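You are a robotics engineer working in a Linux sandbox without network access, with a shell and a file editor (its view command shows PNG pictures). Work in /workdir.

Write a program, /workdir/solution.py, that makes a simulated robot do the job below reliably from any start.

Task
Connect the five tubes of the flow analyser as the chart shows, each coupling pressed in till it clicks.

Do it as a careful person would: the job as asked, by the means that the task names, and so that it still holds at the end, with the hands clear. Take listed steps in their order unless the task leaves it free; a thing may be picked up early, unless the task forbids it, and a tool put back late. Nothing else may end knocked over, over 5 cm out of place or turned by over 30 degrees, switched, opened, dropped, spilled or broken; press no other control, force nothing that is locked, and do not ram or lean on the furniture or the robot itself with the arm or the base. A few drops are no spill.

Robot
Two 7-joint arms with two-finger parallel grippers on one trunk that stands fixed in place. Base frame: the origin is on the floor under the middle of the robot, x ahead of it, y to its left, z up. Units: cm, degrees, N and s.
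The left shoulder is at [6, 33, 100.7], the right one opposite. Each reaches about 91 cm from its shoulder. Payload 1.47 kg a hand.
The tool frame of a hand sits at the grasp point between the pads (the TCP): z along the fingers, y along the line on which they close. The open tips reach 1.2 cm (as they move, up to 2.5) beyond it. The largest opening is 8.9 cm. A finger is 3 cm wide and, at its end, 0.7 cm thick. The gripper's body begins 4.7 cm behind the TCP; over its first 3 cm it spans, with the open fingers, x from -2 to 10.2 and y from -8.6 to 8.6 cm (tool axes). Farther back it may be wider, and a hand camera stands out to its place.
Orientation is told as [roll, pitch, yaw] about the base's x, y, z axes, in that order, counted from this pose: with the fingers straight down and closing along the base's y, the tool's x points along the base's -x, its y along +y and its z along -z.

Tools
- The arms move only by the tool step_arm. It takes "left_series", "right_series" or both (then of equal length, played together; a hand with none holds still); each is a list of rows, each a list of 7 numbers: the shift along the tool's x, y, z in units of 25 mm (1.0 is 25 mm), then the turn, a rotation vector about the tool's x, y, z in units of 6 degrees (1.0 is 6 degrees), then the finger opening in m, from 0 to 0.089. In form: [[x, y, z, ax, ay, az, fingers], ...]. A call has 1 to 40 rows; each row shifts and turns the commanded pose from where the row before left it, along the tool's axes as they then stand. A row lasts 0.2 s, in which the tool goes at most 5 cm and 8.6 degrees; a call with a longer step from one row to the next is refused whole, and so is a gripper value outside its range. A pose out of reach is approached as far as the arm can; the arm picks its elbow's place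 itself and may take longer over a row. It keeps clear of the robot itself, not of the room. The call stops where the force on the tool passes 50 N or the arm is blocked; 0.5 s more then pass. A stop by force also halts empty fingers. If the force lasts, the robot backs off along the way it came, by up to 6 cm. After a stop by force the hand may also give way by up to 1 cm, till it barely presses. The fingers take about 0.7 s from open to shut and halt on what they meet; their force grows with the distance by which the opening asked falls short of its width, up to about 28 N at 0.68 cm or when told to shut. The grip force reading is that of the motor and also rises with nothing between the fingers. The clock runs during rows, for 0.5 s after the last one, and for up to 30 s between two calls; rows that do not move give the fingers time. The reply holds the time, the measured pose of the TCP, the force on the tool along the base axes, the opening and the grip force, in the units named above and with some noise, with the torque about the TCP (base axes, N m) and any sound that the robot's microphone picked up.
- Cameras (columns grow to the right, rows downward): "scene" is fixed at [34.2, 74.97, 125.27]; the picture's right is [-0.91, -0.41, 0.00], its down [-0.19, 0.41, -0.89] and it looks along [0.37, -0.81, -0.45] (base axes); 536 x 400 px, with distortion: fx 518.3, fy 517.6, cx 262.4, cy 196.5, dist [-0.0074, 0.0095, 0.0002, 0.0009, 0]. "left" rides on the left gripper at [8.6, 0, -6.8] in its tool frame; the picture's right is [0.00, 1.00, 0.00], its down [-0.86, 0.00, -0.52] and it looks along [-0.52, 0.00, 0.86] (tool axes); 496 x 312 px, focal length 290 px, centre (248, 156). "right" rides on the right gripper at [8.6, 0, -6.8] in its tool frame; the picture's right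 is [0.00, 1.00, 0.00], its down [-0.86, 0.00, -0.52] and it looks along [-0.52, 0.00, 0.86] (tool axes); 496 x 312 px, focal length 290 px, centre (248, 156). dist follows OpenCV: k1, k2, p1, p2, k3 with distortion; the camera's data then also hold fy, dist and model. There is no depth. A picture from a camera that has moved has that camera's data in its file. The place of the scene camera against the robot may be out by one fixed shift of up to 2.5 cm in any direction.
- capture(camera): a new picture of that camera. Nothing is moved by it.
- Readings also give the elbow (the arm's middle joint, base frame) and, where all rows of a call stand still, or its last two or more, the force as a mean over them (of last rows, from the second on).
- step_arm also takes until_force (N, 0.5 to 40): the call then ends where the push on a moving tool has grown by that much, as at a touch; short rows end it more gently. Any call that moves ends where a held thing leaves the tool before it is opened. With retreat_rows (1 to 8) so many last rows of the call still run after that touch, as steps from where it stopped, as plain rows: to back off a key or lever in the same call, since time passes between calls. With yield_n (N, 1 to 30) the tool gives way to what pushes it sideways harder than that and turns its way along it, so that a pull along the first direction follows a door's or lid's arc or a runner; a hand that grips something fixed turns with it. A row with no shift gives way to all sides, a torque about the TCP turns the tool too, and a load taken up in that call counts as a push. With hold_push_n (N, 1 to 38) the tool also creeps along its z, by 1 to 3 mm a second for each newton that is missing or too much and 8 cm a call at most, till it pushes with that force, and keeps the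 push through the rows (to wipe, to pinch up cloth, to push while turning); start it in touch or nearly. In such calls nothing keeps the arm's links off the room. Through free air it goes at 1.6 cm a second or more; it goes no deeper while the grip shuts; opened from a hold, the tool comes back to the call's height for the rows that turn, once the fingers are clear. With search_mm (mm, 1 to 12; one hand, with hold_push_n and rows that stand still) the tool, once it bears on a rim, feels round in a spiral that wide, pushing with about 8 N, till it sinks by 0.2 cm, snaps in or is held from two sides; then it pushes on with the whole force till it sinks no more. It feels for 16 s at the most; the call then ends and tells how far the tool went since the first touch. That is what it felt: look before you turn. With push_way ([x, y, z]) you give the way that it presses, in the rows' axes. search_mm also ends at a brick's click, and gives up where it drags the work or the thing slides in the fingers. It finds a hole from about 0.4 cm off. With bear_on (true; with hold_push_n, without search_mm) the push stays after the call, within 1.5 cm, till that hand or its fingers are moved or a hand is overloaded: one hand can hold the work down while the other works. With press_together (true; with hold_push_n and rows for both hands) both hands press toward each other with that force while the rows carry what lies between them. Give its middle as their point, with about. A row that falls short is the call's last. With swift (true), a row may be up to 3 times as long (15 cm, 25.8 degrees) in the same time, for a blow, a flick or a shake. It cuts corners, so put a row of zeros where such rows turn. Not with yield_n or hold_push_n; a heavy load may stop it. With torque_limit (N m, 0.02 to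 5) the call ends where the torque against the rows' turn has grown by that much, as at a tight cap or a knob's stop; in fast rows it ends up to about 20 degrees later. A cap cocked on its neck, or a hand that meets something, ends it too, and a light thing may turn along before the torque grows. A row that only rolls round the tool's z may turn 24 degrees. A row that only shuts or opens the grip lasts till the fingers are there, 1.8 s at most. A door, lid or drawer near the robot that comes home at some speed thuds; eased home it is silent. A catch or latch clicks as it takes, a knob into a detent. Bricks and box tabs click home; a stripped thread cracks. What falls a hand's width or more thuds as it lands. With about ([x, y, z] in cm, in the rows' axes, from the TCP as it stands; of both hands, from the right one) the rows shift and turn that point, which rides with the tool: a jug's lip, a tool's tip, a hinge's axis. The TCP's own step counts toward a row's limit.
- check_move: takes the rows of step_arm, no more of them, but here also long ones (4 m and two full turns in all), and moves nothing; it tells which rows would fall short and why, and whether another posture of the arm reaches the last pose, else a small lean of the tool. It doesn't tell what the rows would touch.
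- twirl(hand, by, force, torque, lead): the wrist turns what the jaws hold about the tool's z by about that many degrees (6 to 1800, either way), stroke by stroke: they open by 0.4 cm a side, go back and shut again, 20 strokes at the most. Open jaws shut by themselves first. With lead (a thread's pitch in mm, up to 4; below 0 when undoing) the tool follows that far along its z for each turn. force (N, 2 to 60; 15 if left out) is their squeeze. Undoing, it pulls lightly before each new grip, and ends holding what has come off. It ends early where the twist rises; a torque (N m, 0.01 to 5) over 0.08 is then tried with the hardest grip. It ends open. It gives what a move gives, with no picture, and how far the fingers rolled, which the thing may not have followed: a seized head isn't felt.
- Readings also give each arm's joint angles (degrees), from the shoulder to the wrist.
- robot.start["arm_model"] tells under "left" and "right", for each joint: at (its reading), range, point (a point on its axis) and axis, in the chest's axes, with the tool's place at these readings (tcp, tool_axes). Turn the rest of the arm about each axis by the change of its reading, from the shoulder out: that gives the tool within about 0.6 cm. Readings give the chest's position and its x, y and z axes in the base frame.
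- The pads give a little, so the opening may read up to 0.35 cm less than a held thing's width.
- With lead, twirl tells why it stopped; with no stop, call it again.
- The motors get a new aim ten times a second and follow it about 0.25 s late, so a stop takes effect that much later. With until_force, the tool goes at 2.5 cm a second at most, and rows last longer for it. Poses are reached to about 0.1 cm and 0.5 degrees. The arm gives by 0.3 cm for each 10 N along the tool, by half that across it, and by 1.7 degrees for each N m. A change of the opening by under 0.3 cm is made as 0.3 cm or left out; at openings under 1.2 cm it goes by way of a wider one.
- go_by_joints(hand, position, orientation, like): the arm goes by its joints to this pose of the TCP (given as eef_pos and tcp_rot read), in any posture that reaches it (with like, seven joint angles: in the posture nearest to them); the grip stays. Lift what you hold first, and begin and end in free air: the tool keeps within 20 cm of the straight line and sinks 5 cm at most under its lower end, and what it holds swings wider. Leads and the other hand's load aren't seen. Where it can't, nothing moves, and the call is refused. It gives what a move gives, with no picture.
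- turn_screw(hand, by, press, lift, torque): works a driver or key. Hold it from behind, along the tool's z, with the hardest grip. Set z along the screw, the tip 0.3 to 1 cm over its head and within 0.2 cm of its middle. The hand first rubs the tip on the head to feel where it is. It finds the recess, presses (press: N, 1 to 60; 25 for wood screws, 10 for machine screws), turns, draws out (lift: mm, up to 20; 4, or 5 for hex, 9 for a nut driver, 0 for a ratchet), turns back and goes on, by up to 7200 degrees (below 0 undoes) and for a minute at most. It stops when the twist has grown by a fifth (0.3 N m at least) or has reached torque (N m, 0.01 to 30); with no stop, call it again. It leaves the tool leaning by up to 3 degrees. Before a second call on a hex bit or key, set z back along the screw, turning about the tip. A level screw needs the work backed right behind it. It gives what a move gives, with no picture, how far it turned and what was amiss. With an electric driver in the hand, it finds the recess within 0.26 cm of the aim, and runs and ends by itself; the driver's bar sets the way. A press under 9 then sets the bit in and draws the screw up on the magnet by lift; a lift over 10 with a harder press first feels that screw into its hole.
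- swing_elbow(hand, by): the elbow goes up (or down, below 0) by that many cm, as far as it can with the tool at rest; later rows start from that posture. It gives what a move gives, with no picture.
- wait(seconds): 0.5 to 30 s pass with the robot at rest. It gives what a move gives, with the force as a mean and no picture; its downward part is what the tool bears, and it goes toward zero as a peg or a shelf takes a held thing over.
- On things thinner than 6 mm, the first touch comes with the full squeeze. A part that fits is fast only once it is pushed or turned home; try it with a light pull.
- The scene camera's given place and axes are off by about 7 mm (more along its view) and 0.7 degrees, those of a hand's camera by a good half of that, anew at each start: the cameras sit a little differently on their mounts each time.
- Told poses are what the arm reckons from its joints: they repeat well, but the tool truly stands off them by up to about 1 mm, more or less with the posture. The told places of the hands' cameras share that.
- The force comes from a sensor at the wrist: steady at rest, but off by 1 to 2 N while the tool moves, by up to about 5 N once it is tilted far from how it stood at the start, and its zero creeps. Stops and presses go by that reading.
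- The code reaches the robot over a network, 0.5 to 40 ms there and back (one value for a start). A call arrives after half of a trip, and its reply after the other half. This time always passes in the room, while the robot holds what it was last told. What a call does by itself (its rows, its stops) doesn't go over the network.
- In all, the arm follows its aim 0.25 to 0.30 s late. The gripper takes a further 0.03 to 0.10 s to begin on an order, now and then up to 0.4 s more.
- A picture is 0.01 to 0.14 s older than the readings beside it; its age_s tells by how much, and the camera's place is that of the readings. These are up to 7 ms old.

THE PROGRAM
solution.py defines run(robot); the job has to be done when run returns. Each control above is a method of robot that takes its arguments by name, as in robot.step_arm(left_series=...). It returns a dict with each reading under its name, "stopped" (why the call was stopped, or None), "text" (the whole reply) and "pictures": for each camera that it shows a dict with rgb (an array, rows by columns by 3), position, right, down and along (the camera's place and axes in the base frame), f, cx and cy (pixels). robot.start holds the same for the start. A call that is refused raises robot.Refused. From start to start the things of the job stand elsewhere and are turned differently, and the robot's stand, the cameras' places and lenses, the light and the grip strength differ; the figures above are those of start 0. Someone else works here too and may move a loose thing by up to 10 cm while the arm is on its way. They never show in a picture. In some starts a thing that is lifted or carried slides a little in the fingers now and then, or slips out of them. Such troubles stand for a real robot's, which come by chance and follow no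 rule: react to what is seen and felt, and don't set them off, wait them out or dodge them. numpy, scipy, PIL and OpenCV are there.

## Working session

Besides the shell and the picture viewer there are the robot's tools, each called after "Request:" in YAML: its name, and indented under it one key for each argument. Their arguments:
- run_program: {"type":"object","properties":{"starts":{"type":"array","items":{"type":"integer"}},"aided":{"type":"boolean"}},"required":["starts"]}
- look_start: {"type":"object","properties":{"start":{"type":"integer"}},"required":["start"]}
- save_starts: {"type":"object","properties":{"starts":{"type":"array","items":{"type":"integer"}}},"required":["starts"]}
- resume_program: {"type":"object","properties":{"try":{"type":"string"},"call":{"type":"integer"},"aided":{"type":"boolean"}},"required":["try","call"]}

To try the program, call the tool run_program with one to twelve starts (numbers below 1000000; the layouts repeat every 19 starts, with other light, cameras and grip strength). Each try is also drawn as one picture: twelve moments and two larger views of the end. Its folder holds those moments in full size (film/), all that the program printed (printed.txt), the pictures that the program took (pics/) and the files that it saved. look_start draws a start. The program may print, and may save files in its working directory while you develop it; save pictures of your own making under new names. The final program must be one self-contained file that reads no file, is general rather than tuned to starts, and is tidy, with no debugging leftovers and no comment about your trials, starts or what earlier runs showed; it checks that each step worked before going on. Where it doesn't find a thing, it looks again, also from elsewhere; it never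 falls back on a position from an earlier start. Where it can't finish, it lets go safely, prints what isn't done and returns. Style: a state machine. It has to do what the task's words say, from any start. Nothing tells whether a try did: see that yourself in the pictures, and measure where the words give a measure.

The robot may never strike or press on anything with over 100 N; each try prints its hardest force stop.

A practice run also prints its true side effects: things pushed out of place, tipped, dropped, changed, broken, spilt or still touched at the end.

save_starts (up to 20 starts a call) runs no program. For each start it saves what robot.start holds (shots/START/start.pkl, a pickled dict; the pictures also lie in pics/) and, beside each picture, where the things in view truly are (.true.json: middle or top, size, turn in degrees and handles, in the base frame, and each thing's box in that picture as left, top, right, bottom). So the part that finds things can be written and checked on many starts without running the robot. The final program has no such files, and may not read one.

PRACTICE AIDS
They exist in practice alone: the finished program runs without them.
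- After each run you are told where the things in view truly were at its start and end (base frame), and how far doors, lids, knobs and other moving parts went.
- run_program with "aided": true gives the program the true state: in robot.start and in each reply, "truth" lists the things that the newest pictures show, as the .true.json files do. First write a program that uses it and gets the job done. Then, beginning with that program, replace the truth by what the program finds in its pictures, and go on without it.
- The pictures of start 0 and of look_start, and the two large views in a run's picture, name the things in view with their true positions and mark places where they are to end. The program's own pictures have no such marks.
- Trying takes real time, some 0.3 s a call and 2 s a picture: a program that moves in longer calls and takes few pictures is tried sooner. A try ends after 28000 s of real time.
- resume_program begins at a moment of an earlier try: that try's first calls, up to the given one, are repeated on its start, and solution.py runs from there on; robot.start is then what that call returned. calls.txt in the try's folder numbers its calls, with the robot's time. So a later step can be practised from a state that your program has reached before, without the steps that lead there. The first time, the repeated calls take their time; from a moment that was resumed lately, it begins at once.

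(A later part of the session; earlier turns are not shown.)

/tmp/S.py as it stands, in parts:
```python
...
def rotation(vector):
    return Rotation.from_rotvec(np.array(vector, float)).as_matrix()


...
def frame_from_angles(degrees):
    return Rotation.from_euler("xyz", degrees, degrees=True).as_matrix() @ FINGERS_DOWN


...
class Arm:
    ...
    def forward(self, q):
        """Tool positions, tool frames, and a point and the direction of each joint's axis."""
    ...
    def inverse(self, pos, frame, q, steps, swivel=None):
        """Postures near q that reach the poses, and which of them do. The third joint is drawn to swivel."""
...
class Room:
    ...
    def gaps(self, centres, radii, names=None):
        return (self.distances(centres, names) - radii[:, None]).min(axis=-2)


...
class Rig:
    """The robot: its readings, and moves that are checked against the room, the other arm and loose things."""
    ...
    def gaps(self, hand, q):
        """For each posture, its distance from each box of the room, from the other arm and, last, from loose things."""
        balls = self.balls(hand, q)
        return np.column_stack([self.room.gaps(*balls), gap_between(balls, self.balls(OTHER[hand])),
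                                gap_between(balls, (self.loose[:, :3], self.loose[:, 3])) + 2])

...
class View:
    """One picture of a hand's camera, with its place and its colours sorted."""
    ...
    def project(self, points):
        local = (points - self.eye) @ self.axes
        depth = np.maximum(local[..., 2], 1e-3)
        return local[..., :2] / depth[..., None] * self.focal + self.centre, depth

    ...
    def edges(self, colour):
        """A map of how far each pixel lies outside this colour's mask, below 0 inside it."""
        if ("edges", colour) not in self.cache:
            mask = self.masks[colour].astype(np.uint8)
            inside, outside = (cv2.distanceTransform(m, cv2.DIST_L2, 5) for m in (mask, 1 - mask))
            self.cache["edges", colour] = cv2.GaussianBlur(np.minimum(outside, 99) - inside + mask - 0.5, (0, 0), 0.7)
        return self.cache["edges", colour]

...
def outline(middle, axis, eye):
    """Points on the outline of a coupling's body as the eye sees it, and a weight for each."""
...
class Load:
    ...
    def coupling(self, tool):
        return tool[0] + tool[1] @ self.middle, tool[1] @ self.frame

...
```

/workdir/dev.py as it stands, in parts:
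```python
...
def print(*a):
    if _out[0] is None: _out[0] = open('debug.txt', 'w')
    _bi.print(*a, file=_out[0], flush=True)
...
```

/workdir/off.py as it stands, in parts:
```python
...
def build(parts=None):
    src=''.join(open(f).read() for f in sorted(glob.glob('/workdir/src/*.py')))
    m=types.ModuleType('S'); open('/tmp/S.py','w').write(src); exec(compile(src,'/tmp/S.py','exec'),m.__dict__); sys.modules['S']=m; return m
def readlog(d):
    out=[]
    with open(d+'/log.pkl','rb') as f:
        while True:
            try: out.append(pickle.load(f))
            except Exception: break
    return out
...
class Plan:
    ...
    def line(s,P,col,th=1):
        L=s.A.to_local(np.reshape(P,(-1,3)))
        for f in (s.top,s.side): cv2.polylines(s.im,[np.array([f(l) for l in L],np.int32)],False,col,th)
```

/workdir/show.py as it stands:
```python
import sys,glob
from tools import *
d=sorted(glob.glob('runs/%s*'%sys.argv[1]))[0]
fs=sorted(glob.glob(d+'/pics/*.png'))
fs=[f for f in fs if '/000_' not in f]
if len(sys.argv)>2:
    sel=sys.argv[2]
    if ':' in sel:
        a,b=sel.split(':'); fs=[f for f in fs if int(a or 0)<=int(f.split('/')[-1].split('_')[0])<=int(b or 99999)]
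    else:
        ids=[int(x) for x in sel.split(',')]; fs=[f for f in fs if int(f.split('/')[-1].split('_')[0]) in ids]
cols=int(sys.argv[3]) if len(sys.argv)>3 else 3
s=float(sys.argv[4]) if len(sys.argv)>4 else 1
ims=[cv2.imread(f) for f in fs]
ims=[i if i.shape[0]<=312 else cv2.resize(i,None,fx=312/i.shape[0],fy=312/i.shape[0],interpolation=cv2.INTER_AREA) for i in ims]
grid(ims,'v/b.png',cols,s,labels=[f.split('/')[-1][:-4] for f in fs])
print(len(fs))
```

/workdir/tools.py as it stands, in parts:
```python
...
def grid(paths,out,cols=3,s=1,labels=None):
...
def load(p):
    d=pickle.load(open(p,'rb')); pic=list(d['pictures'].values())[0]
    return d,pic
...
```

Request:
run_program:
  starts: [0,39,41]
  aided: true

```text
start 0: the program ran to its end; ended at 315 s after 161 calls; force stops 0; side effects: fa yellow tube is still touched; picture: runs/016_start0/film.png
truly, at the start (base frame, cm): red tube middle [59.0, 18.4, 73.6]; red coupling middle [59.3, 9.4, 73.8], turned 20.0 degrees; red coupling middle [71.4, 24.2, 73.8], turned 54.0 degrees; yellow tube middle [73.7, 9.9, 77.7]; yellow coupling middle [62.2, 15.8, 73.9], turned 112.0 degrees; blue tube middle [68.4, 29.1, 74.4]; blue coupling middle [60.4, 27.8, 73.7], turned -86.0 degrees; blue coupling middle [75.6, 23.6, 74.0], turned -162.0 degrees; green tube middle [71.9, -30.4, 74.5]; green coupling middle [62.7, -25.6, 73.8], turned 70.0 degrees; green coupling middle [82.5, -22.6, 73.8], turned 75.0 degrees; orange tube middle [81.9, -37.6, 76.0]; orange coupling middle [78.1, -34.5, 73.7], turned -80.0 degrees; orange coupling middle [84.6, -33.5, 73.7], turned 105.0 degrees
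truly, at the end (base frame, cm): red tube middle [59.0, 18.4, 73.6]; red coupling middle [59.3, 9.4, 73.8], turned 20.0 degrees; red coupling middle [71.4, 24.2, 73.8], turned 54.0 degrees; yellow tube middle [68.7, 5.9, 90.7]; yellow coupling middle [67.0, 7.4, 89.3], turned 113.0 degrees; yellow coupling middle [67.5, 2.4, 79.0], turned 62.0 degrees; blue tube middle [68.4, 29.1, 74.4]; blue coupling middle [60.4, 27.8, 73.7], turned -86.0 degrees; blue coupling middle [75.6, 23.6, 74.0], turned -162.0 degrees; green tube middle [71.9, -30.4, 74.5]; green coupling middle [62.7, -25.6, 73.8], turned 70.0 degrees; orange tube middle [81.9, -37.6, 76.0]; orange coupling middle [78.1, -34.5, 73.7], turned -80.0 degrees; orange coupling middle [84.6, -33.5, 73.7], turned 105.0 degrees; tubing chart middle [100.5, 0.6, 86.3], turned -88.0 degrees
t214 the yellow coupling can't be brought where it can be taken
t316 the yellow coupling can't be brought where it can be taken
seated 1 setbacks 2 t 316

start 39: the program ran to its end; ended at 297 s after 168 calls; force stops 0; side effects: fa yellow tube is still touched; picture: runs/016_start39/film.png
truly, at the start (base frame, cm): red tube middle [69.8, 25.2, 75.1]; red coupling middle [56.0, 26.3, 73.8], turned 159.0 degrees; red coupling middle [80.7, 24.0, 73.8], turned 77.0 degrees; yellow tube middle [82.1, 28.5, 74.4]; yellow coupling middle [80.0, 18.8, 73.7], turned 82.0 degrees; yellow coupling middle [91.1, 29.9, 73.8], turned 76.0 degrees; blue tube middle [70.4, 27.7, 75.4]; blue coupling middle [64.0, 33.6, 73.7], turned 26.0 degrees; blue coupling middle [70.5, 33.3, 73.7], turned 18.0 degrees; green tube middle [70.1, -27.2, 75.0]; green coupling middle [80.1, -33.9, 73.8], turned -101.0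 degrees; green coupling middle [57.9, -25.6, 73.8], turned 127.0 degrees; orange tube middle [69.9, -23.9, 74.5]; orange coupling middle [81.7, -14.9, 73.7], turned 171.0 degrees; orange coupling middle [55.5, -32.3, 73.8], turned -123.0 degrees
truly, at the end (base frame, cm): red tube middle [69.8, 25.2, 75.1]; red coupling middle [56.0, 26.3, 73.8], turned 159.0 degrees; red coupling middle [80.7, 24.1, 73.9], turned 79.0 degrees; yellow tube middle [58.5, 1.8, 88.3]; yellow coupling middle [60.9, 1.3, 88.4], turned 48.0 degrees; yellow coupling middle [62.5, 2.6, 79.0], turned 118.0 degrees; blue tube middle [70.4, 27.7, 75.4]; blue coupling middle [64.0, 33.6, 73.7], turned -71.0 degrees; blue coupling middle [70.5, 33.3, 73.7], turned 18.0 degrees; green tube middle [70.1, -27.2, 75.0]; green coupling middle [80.1, -33.9, 73.8], turned -101.0 degrees; green coupling middle [57.9, -25.6, 73.8], turned 127.0 degrees; orange tube middle [69.9, -23.9, 74.5]; orange coupling middle [81.7, -14.9, 73.7], turned 171.0 degrees; orange coupling middle [55.5, -32.3, 73.8], turned -123.0 degrees; tubing chart middle [98.1, -1.1, 86.3], turned -80.0 degrees
t187 the right arm was stopped on its way
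t297 the yellow coupling can't be brought where it can be taken
seated 1 setbacks 2 t 297

start 41: the program ran to its end; ended at 335 s after 157 calls; force stops 0; side effects: fa plug9 is still touched; picture: runs/016_start41/film.png
truly, at the start (base frame, cm): red tube middle [71.1, 14.9, 76.3]; red coupling middle [59.9, 19.3, 73.7], turned -87.0 degrees; red coupling middle [79.3, 15.1, 73.7], turned -88.0 degrees; yellow tube middle [81.8, 8.5, 73.5]; yellow coupling middle [85.5, 19.5, 73.9], turned -173.0 degrees; blue tube middle [71.8, 24.7, 75.2]; blue coupling middle [65.0, 28.0, 73.7], turned -18.0 degrees; blue coupling middle [68.9, 29.4, 73.7], turned -134.0 degrees; green tube middle [51.7, -19.7, 73.9]; green coupling middle [54.0, -13.2, 73.7], turned -76.0 degrees; green coupling middle [54.9, -22.5, 73.7], turned 51.0 degrees; orange tube middle [83.7, -36.4, 75.6]; orange coupling middle [74.8, -39.7, 73.7], turned 32.0 degrees; orange coupling middle [79.7, -39.4, 73.8], turned -124.0 degrees
truly, at the end (base frame, cm): red tube middle [53.8, 18.1, 74.5]; red coupling middle [45.5, 23.5, 68.7], turned 34.0 degrees; red coupling middle [56.5, 9.6, 74.1], turned 43.0 degrees; yellow tube middle [81.8, 8.5, 73.5]; yellow coupling middle [85.5, 19.5, 73.9], turned -173.0 degrees; blue tube middle [71.8, 24.7, 75.2]; blue coupling middle [65.0, 28.0, 73.7], turned -18.0 degrees; blue coupling middle [68.9, 29.4, 73.7], turned -134.0 degrees; green tube middle [51.7, -19.7, 73.9]; green coupling middle [54.0, -13.2, 73.7], turned -76.0 degrees; green coupling middle [54.9, -22.5, 73.7], turned 51.0 degrees; orange tube middle [67.5, -15.7, 84.4]; orange coupling middle [62.8, -20.2, 81.7], turned 20.0 degrees; orange coupling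 middle [65.1, -18.3, 79.0], turned 6.0 degrees; tubing chart middle [95.7, -5.9, 86.3], turned -84.0 degrees
t108 the right hand has no way to port 4
t335 the orange coupling doesn't click into port 9
seated 0 setbacks 2 t 335
```

```bash
cd /workdir; cut -c1-250 runs/016_start0/debug.txt
```

```text
== find_analyser [0] t0 real0
== calibrate [3] t6 real6
== read_chart [13] t17 real21
== survey [18] t24 real30
     seated [] {'red': (61, 2), 'orange': (136, 2), 'yellow': (133, 2), 'green': (142, 1), 'blue': (92, 2)}
== pinch [35] t42 real60
     pinch yellow left at [ 0.19 12.63  0.93] cost 1.7 from_end 7.5 side -1 tilt 0 [0.   0.   1.92]
     closed w 0.27 off [-0.02  0.08  0.11]
== hoist [43] t59 real82
== inspect [46] t79 real120
     at [-0.34  5.23  9.76] pin [-0.26 -0.96 -0.09] spigot [-0.12 -0.05  0.99] vs hang [ 2.33 -0.9   2.34] len 22.5 err [ 0.04 -0.09 -0.06] tilt 85/81 yaw 164/-16.0 pin [1. 1. 0.]
== present [54] t94 real154
== inspect [57] t103 real175
     at [-7.04  2.76 13.25] pin [ 0.93 -0.15 -0.35] spigot [ 0.3  -0.26  0.92] vs hang [1.14 1.91 2.03] len 22.5 err [-0.37 -0.35  0.21] tilt 70/81 yaw 76/67.0 pin [1. 1. 0.]
== present [66] t117 real208
== take [66] t117 real209
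     fit [0.55 0.89 0.93 0.7 ] moved [0.01 0.01 0.01] [-1.  2.  0.] pin [1. 1. 0. 1.]
     fit [0.95 0.97 0.93 0.97 0.95] moved [ 0.28  0.13 -0.01] [-7.  9.  0.] pin [1.   1.   0.   1.   0.84]
     fit [0.88] moved [-0.03 -0.06  0.07] [ 0. -1.  0.] pin [1.]
     port 5 right in hand [-0.37 -0.04  1.88] slant 15 w 1.48 at [-6.92  0.59 13.45]
== carry [75] t134 real243
== plug [76] t149 real274
     fit [0.5] moved [ 0.13 -0.03  0.03] [-0. -1.  0.] pin [1.]
   [79] t152 step_arm stopped=row 6 (right hand): the force on the tool changed by as much as was asked; the  heard=None  
   [80] t156 step_arm stopped=row 5 (right hand): it sank and bears again, or is held from two sides; the com heard=None   the right tool went since the first touch: [-0.13, 0.02, -0.69]
     fit [0.62] moved [-0.02 -0.09  0.1 ] [-0. -2.  0.] pin [0.]
   [84] t161 step_arm stopped=row 7 (right hand): the force on the tool changed by as much as was asked; the  heard=None  
   [85] t168 step_arm stopped=row 5 (right hand): it sank and bears again, or is held from two sides; the com heard=None   the right tool went since the first touch: [-0.33, 0.24, -0.66]
     fit [0.38] moved [-0.03 -0.06 -0.03] [-0. -0.  0.] pin [1.]
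   [89] t174 step_arm stopped=row 7 (right hand): the force on the tool changed by as much as was asked; the  heard=None  
   [90] t179 step_arm stopped=row 5 (right hand): it sank and bears again, or is held from two sides; the com heard=snap   the right tool went since the first touch: [-0.1, 0.09, -1.27]
     port 5 right in hand [-0.32 -0.22  1.99] slant 18 w 1.48 at [-0.05  0.24  1.16]
== let_go [90] t179 real338
== inspect [93] t184 real347
     at [ 2.78 12.81  6.19] pin [ 0.    0.8  -0.61] spigot [-0.98 -0.12 -0.17] vs hang [-1.13 -0.55  1.56] len 7.5 err [-0.18 -0.21  1.73] tilt 53/84 yaw 109/106.0 pin [1.   0.85 1.  ]
== present [107] t209 real395
SETBACK the yellow coupling can't be brought where it can be taken
== recover [109] t214 real406
== survey [112] t227 real429
     seated [5] {'red': (48, 2), 'orange': (135, 2), 'yellow': (143, 2), 'green': (138, 1), 'blue': (85, 1)}
== pinch [131] t248 real459
     pinch yellow right at [-8.94  5.48 -1.75] cost 0.4 from_end 7.6 side 1 tilt 0 [0.   0.   1.57]
     closed w 0.32 off [ 0.03 -0.08  0.1 ]
== hoist [139] t264 real476
== inspect [142] t277 real506
     at [-2.06 15.67  9.53] pin [ 0.42 -0.88  0.21] spigot [-0.73 -0.19  0.65] vs hang [2.97 1.59 0.79] len 7.6 err [-0.16 -0.24  0.18] tilt 102/103 yaw 39/47.0 pin [0.91 1.   0.39]
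== present [149] t286 real533
== inspect [152] t298 real567
     at [-0.65  6.84 10.86] pin [0.91 0.25 0.34] spigot [-0.33 -0.09  0.94] vs hang [ 1.75 -0.76  1.3 ] len 7.6 err [-0.09 -0.01  0.25] tilt 110/110 yaw 105/113.0 pin [0.   0.   0.42]
== present [159] t312 real609
SETBACK the yellow coupling can't be brought where it can be taken
```

View /workdir/runs/016_start0/film.png

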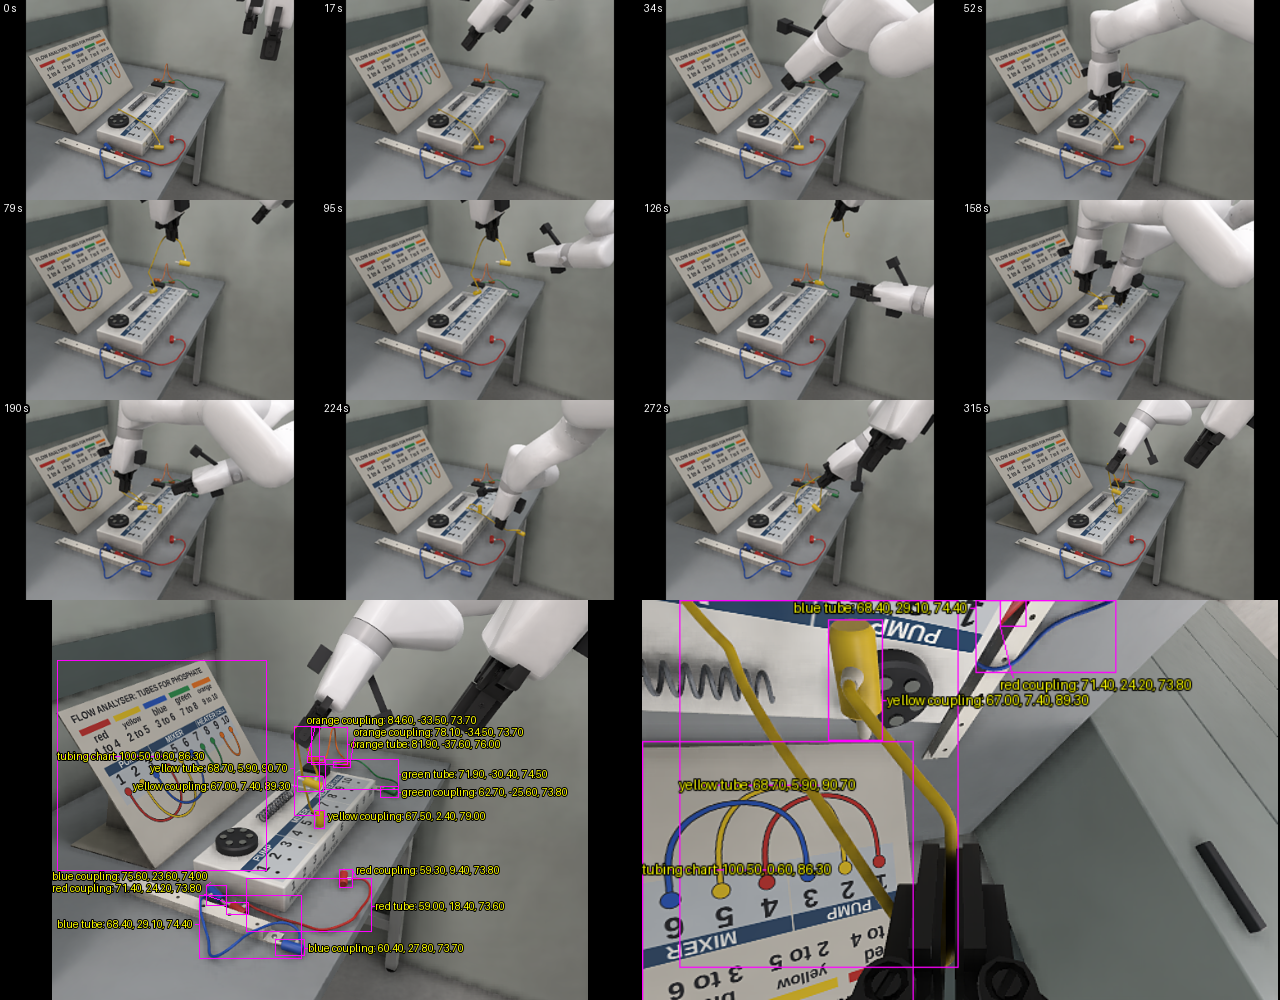

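```bash
cd /workdir; cut -c1-220 runs/016_start39/debug.txt | tail -n +5; echo; cut -c1-220 runs/016_start41/debug.txt | tail -n +5
```

```text
     seated [] {'red': (88, 0), 'orange': (124, 2), 'yellow': (135, 1), 'green': (106, 2), 'blue': (121, 2)}
== pinch [35] t41 real62
     pinch yellow left at [16.81 25.33 -2.71] cost 3.3 from_end 6.4 side 1 tilt 17 [-1.1   0.    2.07]
     closed w 0.27 off [0.12 0.13 0.3 ]
== hoist [43] t58 real83
== inspect [47] t87 real140
     at [-8.48  8.72 13.42] pin [ 0.24 -0.25 -0.94] spigot [ 0.64 -0.69  0.35] vs hang [0.39 1.82 7.18] len 23.6 err [ 0.09 -0.01 -0.03] tilt 20/21 yaw 43/42.0 pin [0.28 0.   1.  ]
== present [56] t102 real177
== inspect [59] t110 real194
   [61] posture off [-17.  -0.  17.   0.  -1.  -0.   0.]
     at [-8.43  4.23  9.66] pin [ 0.34 -0.09 -0.94] spigot [ 0.91 -0.24  0.35] vs hang [-0.47  1.63  7.2 ] len 23.6 err [ 0.1   0.08 -0.07] tilt 21/21 yaw 75/71.0 pin [ 1. -0.  1.]
== present [70] t127 real233
== take [70] t127 real233
     fit [0.95 1.   1.   1.  ] moved [-0.04 -0.17  0.13] [-1.  0.  0.] pin [1. 0. 1. 1.]
     fit [0.95 1.   1.   1.   0.97] moved [ 0.07  0.04 -0.01] [-0.  0.  0.] pin [1. 0. 1. 1. 1.]
     fit [0.87] moved [-0.03  0.02  0.08] [-0. -4.  0.] pin [1.]
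     port 5 right in hand [-0.36  0.06  2.27] slant 41 w 1.47 at [-8.33  2.33  9.47]
== carry [79] t140 real261
== plug [80] t151 real284
     fit [0.91] moved [-0.04 -0.08 -0.06] [ 0. -1. -0.] pin [0.72]
   [83] t155 step_arm stopped=row 6 (right hand): the force on the tool changed by as much as was asked; the  heard=None  
   [84] t158 step_arm stopped=row 5 (right hand): it sank and bears again, or is held from two sides; the com heard=None   the right tool went since the first touch: [-0.27, -0.01, -0.7]
   [85] t159 step_arm stopped=row 4 (right hand): the force on the tool changed by as much as was asked; the  heard=None  
     fit [0.94] moved [ 0.02  0.01 -0.  ] [ 0. -0. -0.] pin [1.]
   [88] t162 step_arm stopped=row 5 (right hand): the force on the tool changed by as much as was asked; the  heard=None  
   [89] t166 step_arm stopped=row 5 (right hand): it sank and bears again, or is held from two sides; the com heard=None   the right tool went since the first touch: [-0.28, -0.07, -0.77]
   [90] t168 step_arm stopped=row 4 (right hand): the force on the tool changed by as much as was asked; the  heard=None  
     fit [1.] moved [-0.01 -0.02 -0.01] [ 0. -0. -0.] pin [1.]
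   [93] t170 step_arm stopped=row 5 (right hand): the force on the tool changed by as much as was asked; the  heard=None  
   [94] t174 step_arm stopped=row 5 (right hand): it sank and bears again, or is held from two sides; the com heard=snap   the right tool went since the first touch: [-0.14, -0.01, -1.23]
     port 5 right in hand [-0.33 -0.02  2.19] slant 42 w 1.47 at [0.   0.04 1.31]
== let_go [94] t174 real333
== inspect [97] t179 real341
   [103] posture off [-29.  14.  40.   3.  -8.  38. -21.]
   [103] t187 go_by_joints stopped=ght hand): the arm was blocked (forearm on something outside); the commanded po heard=None  
SETBACK the right arm was stopped on its way
== recover [103] t187 real357
== survey [106] t199 real379
     seated [5] {'red': (78, 1), 'orange': (110, 2), 'yellow': (137, 2), 'green': (86, 1), 'blue': (111, 2)}
== pinch [125] t221 real411
     pinch yellow left at [-5.69  9.1   0.51] cost 0.4 from_end 7.6 side 1 tilt 0 [0.   0.   1.57]
     closed w 0.27 off [ 0.05  0.17 -0.11]
== hoist [133] t236 real428
== inspect [136] t246 real449
     at [ 0.78 12.24  6.83] pin [ 0.69  0.56 -0.47] spigot [ 0.63 -0.13  0.77] vs hang [ 3.18 -0.38  1.  ] len 7.6 err [-1.32 -0.02  2.39] tilt 62/141 yaw 114/70.0 pin [1. 1. 1.]
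== present [147] t262 real484
== inspect [150] t275 real513
   [155] go_by_joints REFUSED it found no way there; nothing moved
   [157] go_by_joints REFUSED it found no way there; nothing moved
   [158] go_by_joints REFUSED it found no way there; nothing moved
   [159] go_by_joints REFUSED it found no way there; nothing moved
   [160] go_by_joints REFUSED it found no way there; nothing moved
   [161] go_by_joints REFUSED it found no way there; nothing moved
     at [-1.46  1.35  9.79] pin [ 0.34 -0.8   0.5 ] spigot [-0.76  0.07  0.65] vs hang [ 2.89 -0.4   1.78] len 7.6 err [ 0.   -0.04 -0.04] tilt 120/120 yaw 47/48.0 pin [-0.  1.  1.]
== present [166] t292 real566
SETBACK the yellow coupling can't be brought where it can be taken

     seated [] {'red': (76, 1), 'orange': (91, 2), 'yellow': (108, 2), 'green': (23, 1), 'blue': (67, 2)}
== pinch [33] t41 real62
     pinch red left at [ 8.58 20.    1.71] cost 5.6 from_end 14.4 side 1 tilt 0 [0.   0.   1.57]
     closed w 0.32 off [-0.03  0.1   0.03]
== hoist [41] t57 real80
== inspect [45] t81 real129
     at [-9.81 13.72 10.69] pin [ 0.51  0.72 -0.48] spigot [-0.71  0.02 -0.71] vs hang [-1.62  2.11  3.36] len 15.6 err [-0.04  0.12  0.8 ] tilt 61/140 yaw 125/137.0 pin [0.   0.35 1.  ]
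== present [52] t90 real154
== take [52] t90 real154
     fit [0.38 0.78 0.42 0.7 ] moved [ 0.11  0.13 -0.01] [-1.  1. -0.] pin [0.   0.87 1.   1.  ]
     fit [0.47 0.72 0.4  0.7  0.47] moved [ 0.02  0.11 -0.18] [-1. -3. -0.] pin [ 0.    0.34  1.    1.   -0.38]
     fit [0.5] moved [-0.25 -0.05  0.13] [ 0. -3.  0.] pin [-1.]
     port 4 right in hand [-0.53 -0.05  1.79] slant 17 w 1.51 at [-10.09   7.68  10.5 ]
== carry [60] t108 real194
SETBACK the right hand has no way to port 4
== recover [60] t108 real194
== survey [65] t126 real228
   [78] posture off [-17.   0.  16.  -0.   1.  -0.  -1.]
     seated [] {'red': (13, 1), 'orange': (75, 2), 'yellow': (105, 2), 'green': (57, 1), 'blue': (76, 2)}
== pinch [85] t148 real259
     pinch orange right at [ 19.7  -30.5   -1.12] cost 1.5 from_end 7.8 side -1 tilt 14 [ 0.   -0.    1.57]
     closed w 0.32 off [ 0.05 -0.05  0.01]
== hoist [93] t165 real278
== inspect [97] t199 real330
   [104] posture off [ 131.  -17. -111.   12.  -99.  153.  -68.]
     at [ -4.44 -14.94  12.75] pin [ 0.3  -0.92 -0.27] spigot [ 0.37 -0.15  0.92] vs hang [-1.4   0.31  6.51] len 22.2 err [0.18 0.04 1.14] tilt 74/68 yaw 23/-127.0 pin [ 1. -1.  1.]
== present [105] t213 real358
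== take [105] t213 real359
   [109] posture off [ 29. -17. -32.  -5.   4. -22.  25.]
     fit [0.7  0.25 0.62 0.53] moved [0.07 0.03 0.05] [ 4.  4. -0.] pin [1.   1.   1.   0.99]
     fit [0.65 0.25 0.62 0.65 0.4 ] moved [-0.05 -0.01  0.02] [ 0. -3.  0.] pin [1.   1.   1.   0.94 1.  ]
     fit [0.15] moved [-0.27  0.01  0.11] [ 0. -2. -0.] pin [0.]
== try_again [115] t231 real393
== inspect [117] t233 real398
     at [-10.56 -21.53  22.01] pin [-0.12 -0.99 -0.02] spigot [ 0.1  -0.03  0.99] vs hang [-7.53 -6.27 15.77] len 22.2 err [-0.48 -0.87  0.99] tilt 89/125 yaw 173/-44.0 pin [0.   0.   0.94]
== present [127] t248 real429
== take [127] t248 real429
   [130] go_by_joints REFUSED it found no way there; nothing moved
     fit [0.84 0.5  0.47 0.62] moved [-0.05 -0.06  0.01] [ 3. -0. -0.] pin [0. 0. 1. 1.]
     fit [0.83 0.56 0.45 0.7  0.53] moved [ 0.09  0.08 -0.02] [-1.  3.  0.] pin [0.   0.   0.92 1.   1.  ]
     fit [0.46] moved [ 0.44  0.03 -0.01] [ 0. -1. -0.] pin [-0.03]
     port 9 left in hand [ 0.17 -0.06  2.27] slant 32 w 1.57 at [-10.63  -7.51  22.48]
== carry [138] t265 real462
== carry [141] t272 real475
== plug [142] t279 real489
     fit [0.64] moved [0.31 0.08 0.06] [-0. -3.  0.] pin [1.]
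   [145] t283 step_arm stopped=row 7 (left hand): the force on the tool changed by as much as was asked; the c heard=None  
   [146] t286 step_arm stopped=row 5 (left hand): it sank and bears again, or is held from two sides; the comm heard=None   the left tool went since the first touch: [-0.02, 0.24, -1.02]
     fit [0.45] moved [-0.05 -0.03  0.01] [ 0. -6. -0.] pin [1.]
     fit [0.32] moved [-0.11  0.01  0.01] [-0. -1.  0.] pin [1.]
SETBACK the orange coupling doesn't click into port 9
```

```bash
cd /workdir; cat > lg.py <<'E'
"""python3 lg.py RUN a b : calls a..b"""
from off import *
np.set_printoptions(suppress=True,linewidth=200,precision=2)
L=readlog(sorted(glob.glob('/workdir/runs/%s*'%sys.argv[1]))[0]); a,b=int(sys.argv[2]),int(sys.argv[3]); col=sys.argv[4] if len(sys.argv)>4 else 'none'
off=int(sys.argv[5]) if len(sys.argv)>5 else 0
for n in range(a,b+1):
    name,kw,rep=L[n-off]
    if isinstance(rep,str): print(n,name,rep[:80]); continue
    hs=[h for h in('left','right') if h+'_series' in kw or kw.get('hand')==h]
    o={k:v for k,v in kw.items() if k in('until_force','hold_push_n','camera')}
    print(n,name[:7],o,*['%s%d p%s F%s T%s w%.2f q%s'%(h[0],len(kw.get(h+'_series',[])),np.array(rep[h+'_eef_pos']),np.array(rep[h+'_contact_force']),np.array(rep[h+'_torque']),rep[h+'_gripper_width'],np.array(rep[h+'_joint angles']).round().astype(int)) for h in hs],(rep.get('stopped') or '')[:60],rep.get('heard') or '',[(t['centre'],t.get('tilt'),t.get('yaw')) for t in rep.get('truth',[]) if t['name']==col+' coupling'] if name=='capture' else '')
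E
python3 lg.py 016_start0 74 92 yellow
```

```text
74 step_ar {} r2 p[58.72  3.72 91.75] F[ 0.4 -0.8  0.4] T[0.08 0.   0.04] w1.48 q[  37   44   24  103 -114   97  142]   
75 capture {'camera': 'right'}   [([55.1, -6.2, 106.1], 96, -154.0), ([60.9, 2.8, 91.7], 81, 67.0)]
76 step_ar {'until_force': 9.0} l14 p[74.64 13.41 92.5 ] F[0.  0.  0.3] T[ 0.   -0.01  0.02] w0.27 q[ 16  56   5  40 -11  80  16] r14 p[67.32  2.55 86.72] F[-0.2 -0.4  0.1] T[ 0.06 -0.01  0.01] w1.48 q[  7  56  47  66 -55  68  74]   
77 capture {'camera': 'right'}   [([69.5, 12.0, 85.4], 81, 100.0), ([67.8, 2.3, 84.4], 4, 59.0)]
78 step_ar {'until_force': 5} r6 p[67.22  2.53 83.61] F[-0.1 -0.1 -0.1] T[ 0.03 -0.02  0.01] w1.48 q[  7  57  45  69 -56  64  76]   
79 step_ar {'until_force': 3} r7 p[67.15  2.64 82.43] F[-0.7 -0.1  0. ] T[ 0.04 -0.03  0.02] w1.48 q[  8  58  44  69 -57  64  77] stopped in row 6 (right hand): the force on the tool changed  
80 step_ar {'hold_push_n': 25} r5 p[67.03  2.64 81.73] F[-0.4 -0.2  0.1] T[0.12 0.   0.03] w1.48 q[  8  58  43  69 -56  63  77] stopped in row 5 (right hand): it sank and bears again, or i  
81 step_ar {'until_force': 7.0} r10 p[67.    2.66 84.77] F[ 0.  -0.1 -0.2] T[ 0.03 -0.01  0.01] w1.48 q[  8  56  44  68 -55  66  75]   
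82 capture {'camera': 'right'}   [([69.7, 12.3, 85.1], 83, 103.0), ([67.4, 2.4, 82.4], 4, 59.0)]
83 step_ar {'until_force': 5} r2 p[67.12  2.57 83.63] F[-0.3 -0.4 -0.1] T[ 0.06 -0.06  0.02] w1.48 q[  8  56  43  71 -56  62  78]   
84 step_ar {'until_force': 3} r7 p[67.19  2.49 82.48] F[-0.4 -0.3  0.4] T[ 0.08 -0.07  0.03] w1.48 q[  8  56  42  71 -57  61  78] stopped in row 7 (right hand): the force on the tool changed  
85 step_ar {'hold_push_n': 30} r5 p[66.87  2.73 81.81] F[ 0.5 -0.4  0.8] T[0.11 0.01 0.03] w1.48 q[ 10  56  40  71 -56  61  79] stopped in row 5 (right hand): it sank and bears again, or i  
86 step_ar {'until_force': 7.0} r10 p[66.95  2.75 84.72] F[-0.4 -0.3 -0.2] T[ 0.05 -0.07  0.01] w1.48 q[ 10  54  40  70 -55  63  77]   
87 capture {'camera': 'right'}   [([69.7, 12.3, 85.1], 83, 103.0), ([67.5, 2.4, 82.4], 6, 59.0)]
88 step_ar {'until_force': 5} r2 p[67.07  2.44 83.65] F[-0.4 -0.5 -0.7] T[ 0.07 -0.1   0.03] w1.48 q[  9  55  40  71 -54  62  77]   
89 step_ar {'until_force': 3} r7 p[67.14  2.49 82.47] F[ 0.  -0.4  0.5] T[ 0.06 -0.01  0.02] w1.48 q[ 10  56  40  71 -54  60  78] stopped in row 7 (right hand): the force on the tool changed  
90 step_ar {'hold_push_n': 34} r5 p[67.04  2.64 81.21] F[1.  0.2 0.2] T[ 0.1  -0.03  0.03] w1.48 q[ 10  56  38  71 -54  59  78] stopped in row 5 (right hand): it sank and bears again, or i snap 
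91 step_ar {} r2 p[67.09  2.59 81.15] F[-0.1 -0.3  0. ] T[ 0.05 -0.01  0.01] w2.28 q[ 10  56  38  71 -54  59  78]   
92 step_ar {'until_force': 7.0} r5 p[65.92  3.   84.97] F[-0.2 -0.3 -0.2] T[ 0.06 -0.03  0.01] w2.28 q[ 10  52  39  73 -52  61  78]   
```

```bash
cd /workdir; cat > t_a.py <<'E'
from off import *
np.set_printoptions(suppress=True,linewidth=200,precision=0)
S=build()
for d in sys.argv[1:]:
    L=readlog(sorted(glob.glob('/workdir/runs/%s*'%d))[0]); st=L[0][2]; errs=[]
    class R0: start=st
    g=S.Rig(R0)
    for n,(name,kw,rep) in enumerate(L):
        if name=='go_by_joints':
            h=kw['hand']; like=np.array(kw['like']); q0=np.array(st[h+'_joint angles']); g.state=st
            gp=g.gaps(h,np.radians([like]))[0]
            if isinstance(rep,str): print(d,n,h,'from',q0,'like',like,'REFUSED',gp[:2].round(1),np.array(kw['position']))
            else:
                e=np.array(rep[h+'_joint angles'])-like; errs.append(np.abs(e).max())
                if errs[-1]>10: print(d,n,h,'from',q0,'like',like,'got',like+e,'dt %.1f'%(rep['t']-st['t']),gp[:2].round(1),np.array(kw['position']))
        if not isinstance(rep,str) and 'left_eef_pos' in rep: st=rep
    print(np.percentile(errs,[50,75,90]),len(errs))
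E
python3 t_a.py 016_start0 016_start39 016_start41; python3 show.py 016_start39 134:146 3 1; cp v/b.png v/c.png; python3 show.py 016_start41 46:60 3 1
```

```text
[1. 2. 3.] 71
016_start39 61 right from [ 16. -13.  25. 147. -29.  72.  56.] like [ 38.   3. -15. 136.  32.  74. -39.] got [ 21.   3.   2. 136.  31.  74. -39.] dt 2.5 [ 7. 12.] [ 29. -11.  86.]
016_start39 103 right from [ 12.  30.  24. 115. -67. -16.  56.] like [  8.  51.  10. 121. -33. -74.  -2.] got [-21.  66.  51. 124. -41. -37. -23.] dt 2.3 [ 5. 11.] [60. -3. 88.]
016_start39 155 right from [ 34.  24.  13. 143. -53.  82. 130.] like [ 25.  18.  -1. 175. -12.  81. 125.] REFUSED [ 6. 32.] [ -2. -42.  86.]
016_start39 157 right from [ 30.  21.   6. 159. -33.  81. 128.] like [ 25.  18.  -1. 175. -12.  81. 125.] REFUSED [ 6. 32.] [ -2. -42.  86.]
016_start39 158 right from [ 30.  21.   6. 159. -33.  81. 128.] like [ 28.  19.   3. 167. -23.  81. 126.] REFUSED [ 5. 30.] [  7. -42.  83.]
016_start39 159 right from [ 30.  21.   6. 159. -33.  81. 128.] like [ 31.  20.  -9. 138.  29.  74.  -1.] REFUSED [ 5. 15.] [ 24. -16.  77.]
016_start39 160 right from [ 30.  21.   6. 159. -33.  81. 128.] like [ 30.  21.  -2. 149.  -2.  78.  63.] REFUSED [ 5. 20.] [ 15. -29.  77.]
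016_start39 161 right from [ 30.  21.   6. 159. -33.  81. 128.] like [ 30.  21.   2. 154. -17.  79.  96.] REFUSED [ 5. 24.] [ 14. -36.  79.]
[1. 3. 5.] 73
016_start41 78 right from [ -2.  16.  30. 127.  73.  33.  99.] like [ 46.  -3. -25. 115. -28.  39.  29.] got [ 29.  -2.  -9. 115. -27.  39.  28.] dt 2.7 [ 9. 19.] [ 61. -17. 107.]
016_start41 104 left from [ 10.  51.  45. 131.  -2. -46. -37.] like [-28.  96.  53. 124. -59. -56. -51.] got [ 103.   79.  -58.  136. -158.   97. -119.] dt 5.5 [13. 22.] [50. -4. 84.]
016_start41 109 left from [ 38.  36.   4. 135. -76.   4. -42.] like [-24.  67.  51. 125. -56. -48.  -7.] got [  5.  50.  19. 120. -52. -69.  18.] dt 2.2 [12. 14.] [52. -6. 92.]
016_start41 130 left from [ 33.  36.  12. 108.  14.  80. -11.] like [  29.   52.   -3.  103.  128.  109. -143.] REFUSED [ 3. 12.] [ 52. -13.  93.]
[1. 3. 5.] 53
6
1
```

View /workdir/v/c.png

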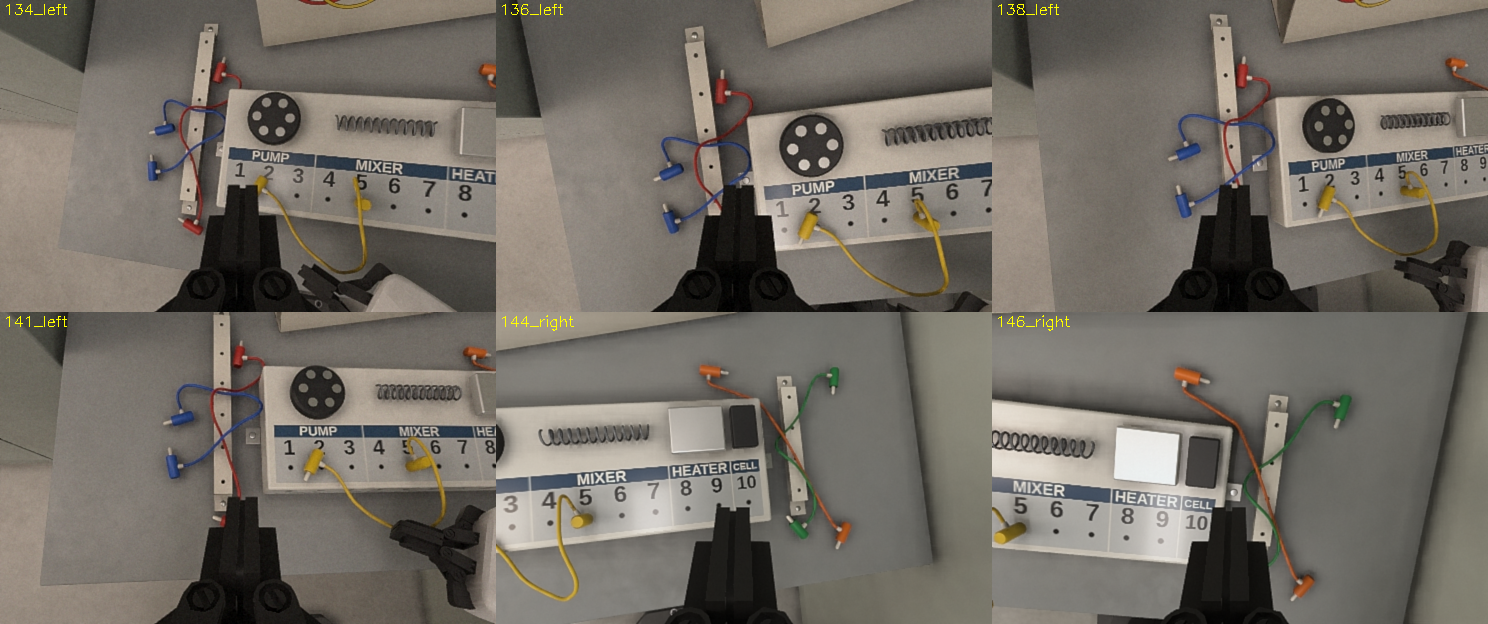

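View /workdir/v/b.png

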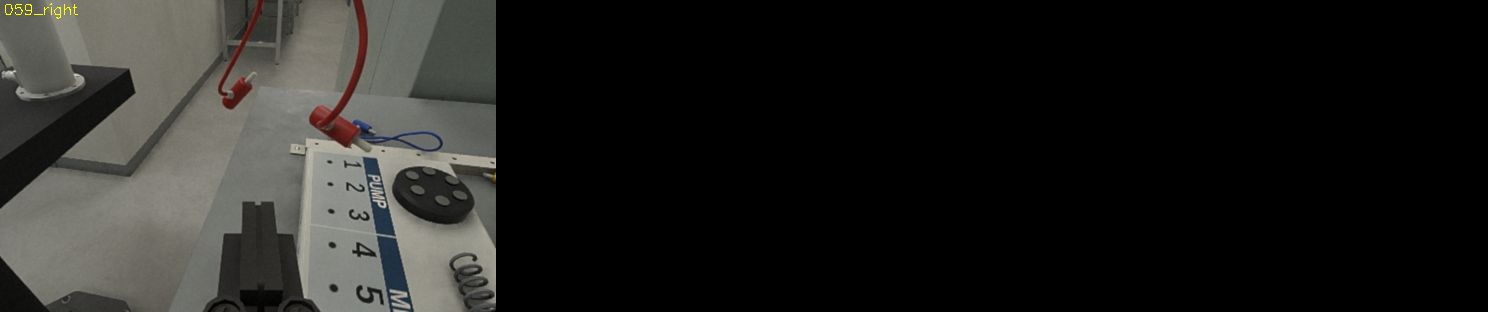

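```bash
cd /workdir; cat > t_null.py <<'E'
from off import *
np.set_printoptions(suppress=True,linewidth=200,precision=0)
S=build()
def data(runs):
    D=[]
    for d in runs:
        L=readlog(d); st=L[0][2]
        class R0: start=st
        g=S.Rig(R0)
        for n,(name,kw,rep) in enumerate(L):
            if name=='step_arm' and not isinstance(rep,str) and not rep['stopped'] and 'out of reach' not in rep['text']:
                for h in S.HANDS:
                    if h+'_series' in kw: D.append((d[-10:],n,h,g.arms[h],np.radians(st[h+'_joint angles']),np.array(kw[h+'_series']),np.radians(rep[h+'_joint angles']),rep['t']-st['t']))
            if not isinstance(rep,str) and 'left_eef_pos' in rep: st=rep
    return D
def sim(a,q,rows):
    q=q[None]; p,f,_,_=a.forward(q)
    for r in rows:
        p=p+f[0]@r[:3]*2.5; f=f@S.rotation(np.radians(6)*r[3:6]); q,ok=a.inverse(p,f,q,4)
    return q[0]
if __name__=='__main__':
  for d,n,h,a,q0,rows,q1,dt in data(sorted(glob.glob('runs/016*'))):
    q=sim(a,q0,rows); e=np.degrees(q1-q)
    if np.abs(e).max()>3.5: print(d,n,h[0],len(rows),'%.0fs'%dt,'from',np.degrees(q0),'to',np.degrees(q1),'err',e)
E
python3 t_null.py
```

```text
16_start41 56 r 26 6s from [ 41.  -8.  -4. 137.  74.  20. 118.] to [-36.  30.  72. 136. 167.  34. 175.] err [-44.  20.  43.  -2.   4.  -7.   0.]
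16_start41 62 r 3 1s from [-23.  37.  64. 124. 175.  28. 170.] to [-50.  34.  85. 139. 175.  27. 168.] err [-1.  4.  0. -0.  3. -1. -7.]
```

```bash
cd /workdir; cat >> off.py <<'E'
import io,os
np.set_printoptions(suppress=True,linewidth=200,precision=2)
class Run:
    """a dev run: log, job states, views by call number"""
    def __init__(s,S,name):
        s.S=S; s.d=sorted(glob.glob('/workdir/runs/%s*'%name))[0]; s.L=readlog(s.d); s.states=[]
        with open(s.d+'/states.pkl','rb') as f:
            while True:
                try: s.states.append(pickle.load(f))
                except Exception: break
        s.off=s.states[0][0]
    def state_at(s,n):
        return next(r for _,_,r in s.L[n-s.off::-1] if not isinstance(r,str) and 'left_eef_pos' in r)
    def view(s,n,job):
        _,kw,rep=s.L[n-s.off]; h=kw['camera']; st=s.state_at(n); S=s.S
        v=S.View(rep['pictures'][h],job.rig.cameras[h],(np.array(st[h+'_eef_pos']),S.frame_from_angles(st[h+'_tcp_rot'])),st[h+'_gripper_width']); v.n=n; v.truth=rep.get('truth'); v.raw=rep['pictures'][h]['rgb']; return v
    def job(s,n,k=0):
        e=[x for x in s.states if x[0]>=n][k]; S=s.S
        class U(pickle.Unpickler):
            def persistent_load(u,p): return None if p=='robot' else p if isinstance(p,tuple) else getattr(S,p[4:])
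        j=U(io.BytesIO(e[2])).load(); j.state_name=e[1]; j.n=e[0]
        j.views=[s.view(v[1],j) for v in j.views if v[1]>s.off]
        return j
    def views(s,a,b,job): return [s.view(n,job) for n in range(a,b+1) if n-s.off<len(s.L) and s.L[n-s.off][0]=='capture']
def bgr(v): return (np.clip(v.rgb,0,1)*255).astype(np.uint8)[...,::-1].copy()
def crop(S,v,colour,at,cs=(),half=45,z=3,mask=True):
    c=v.project(np.array(at,float))[0]; M=np.array([[z,0,z*(half-c[0])],[0,z,z*(half-c[1])]]); size=(2*half*z,)*2
    im=cv2.warpAffine(bgr(v),M,size,flags=cv2.INTER_CUBIC)
    if mask:
        m=cv2.warpAffine(v.edges(colour).astype(np.float32),M,size,borderValue=9)<0
        cv2.drawContours(im,cv2.findContours(m.astype(np.uint8),cv2.RETR_LIST,cv2.CHAIN_APPROX_NONE)[0],-1,(255,0,255),1)
    P=lambda p:tuple(((v.project(p)[0]-c+half)*z).astype(int))
    for m,f in cs:
        for p,w in zip(*S.outline(m,f[:,2],v.eye)):
            if w>.5: cv2.circle(im,P(p),1,(255,255,0),-1)
        cv2.line(im,P(m+1.5*f[:,2]),P(m+2.75*f[:,2]),(0,255,0),1); cv2.line(im,P(m+.75*f[:,0]),P(m+2*f[:,0]),(255,255,255),1)
    return im
E
cat > t_a.py <<'E'
from off import *
S=build(); ims=[]; lab=[]
for name,n in (('016_start39',147),('016_start41',52),('016_start41',105),('016_start41',127),('016_start0',107)):
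    R=Run(S,name); j=R.job(n)
    for v in j.views[-4:]: ims.append(crop(S,v,j.hold.colour,j.coupling[0],[j.coupling])); lab.append('%s %d'%(name[-2:],v.n))
    while len(ims)%4: ims.append(ims[-1]*0); lab.append('')
grid(ims,'v/a.png',4,labels=lab)
E
python3 t_a.py
```

```text
(no output)
```

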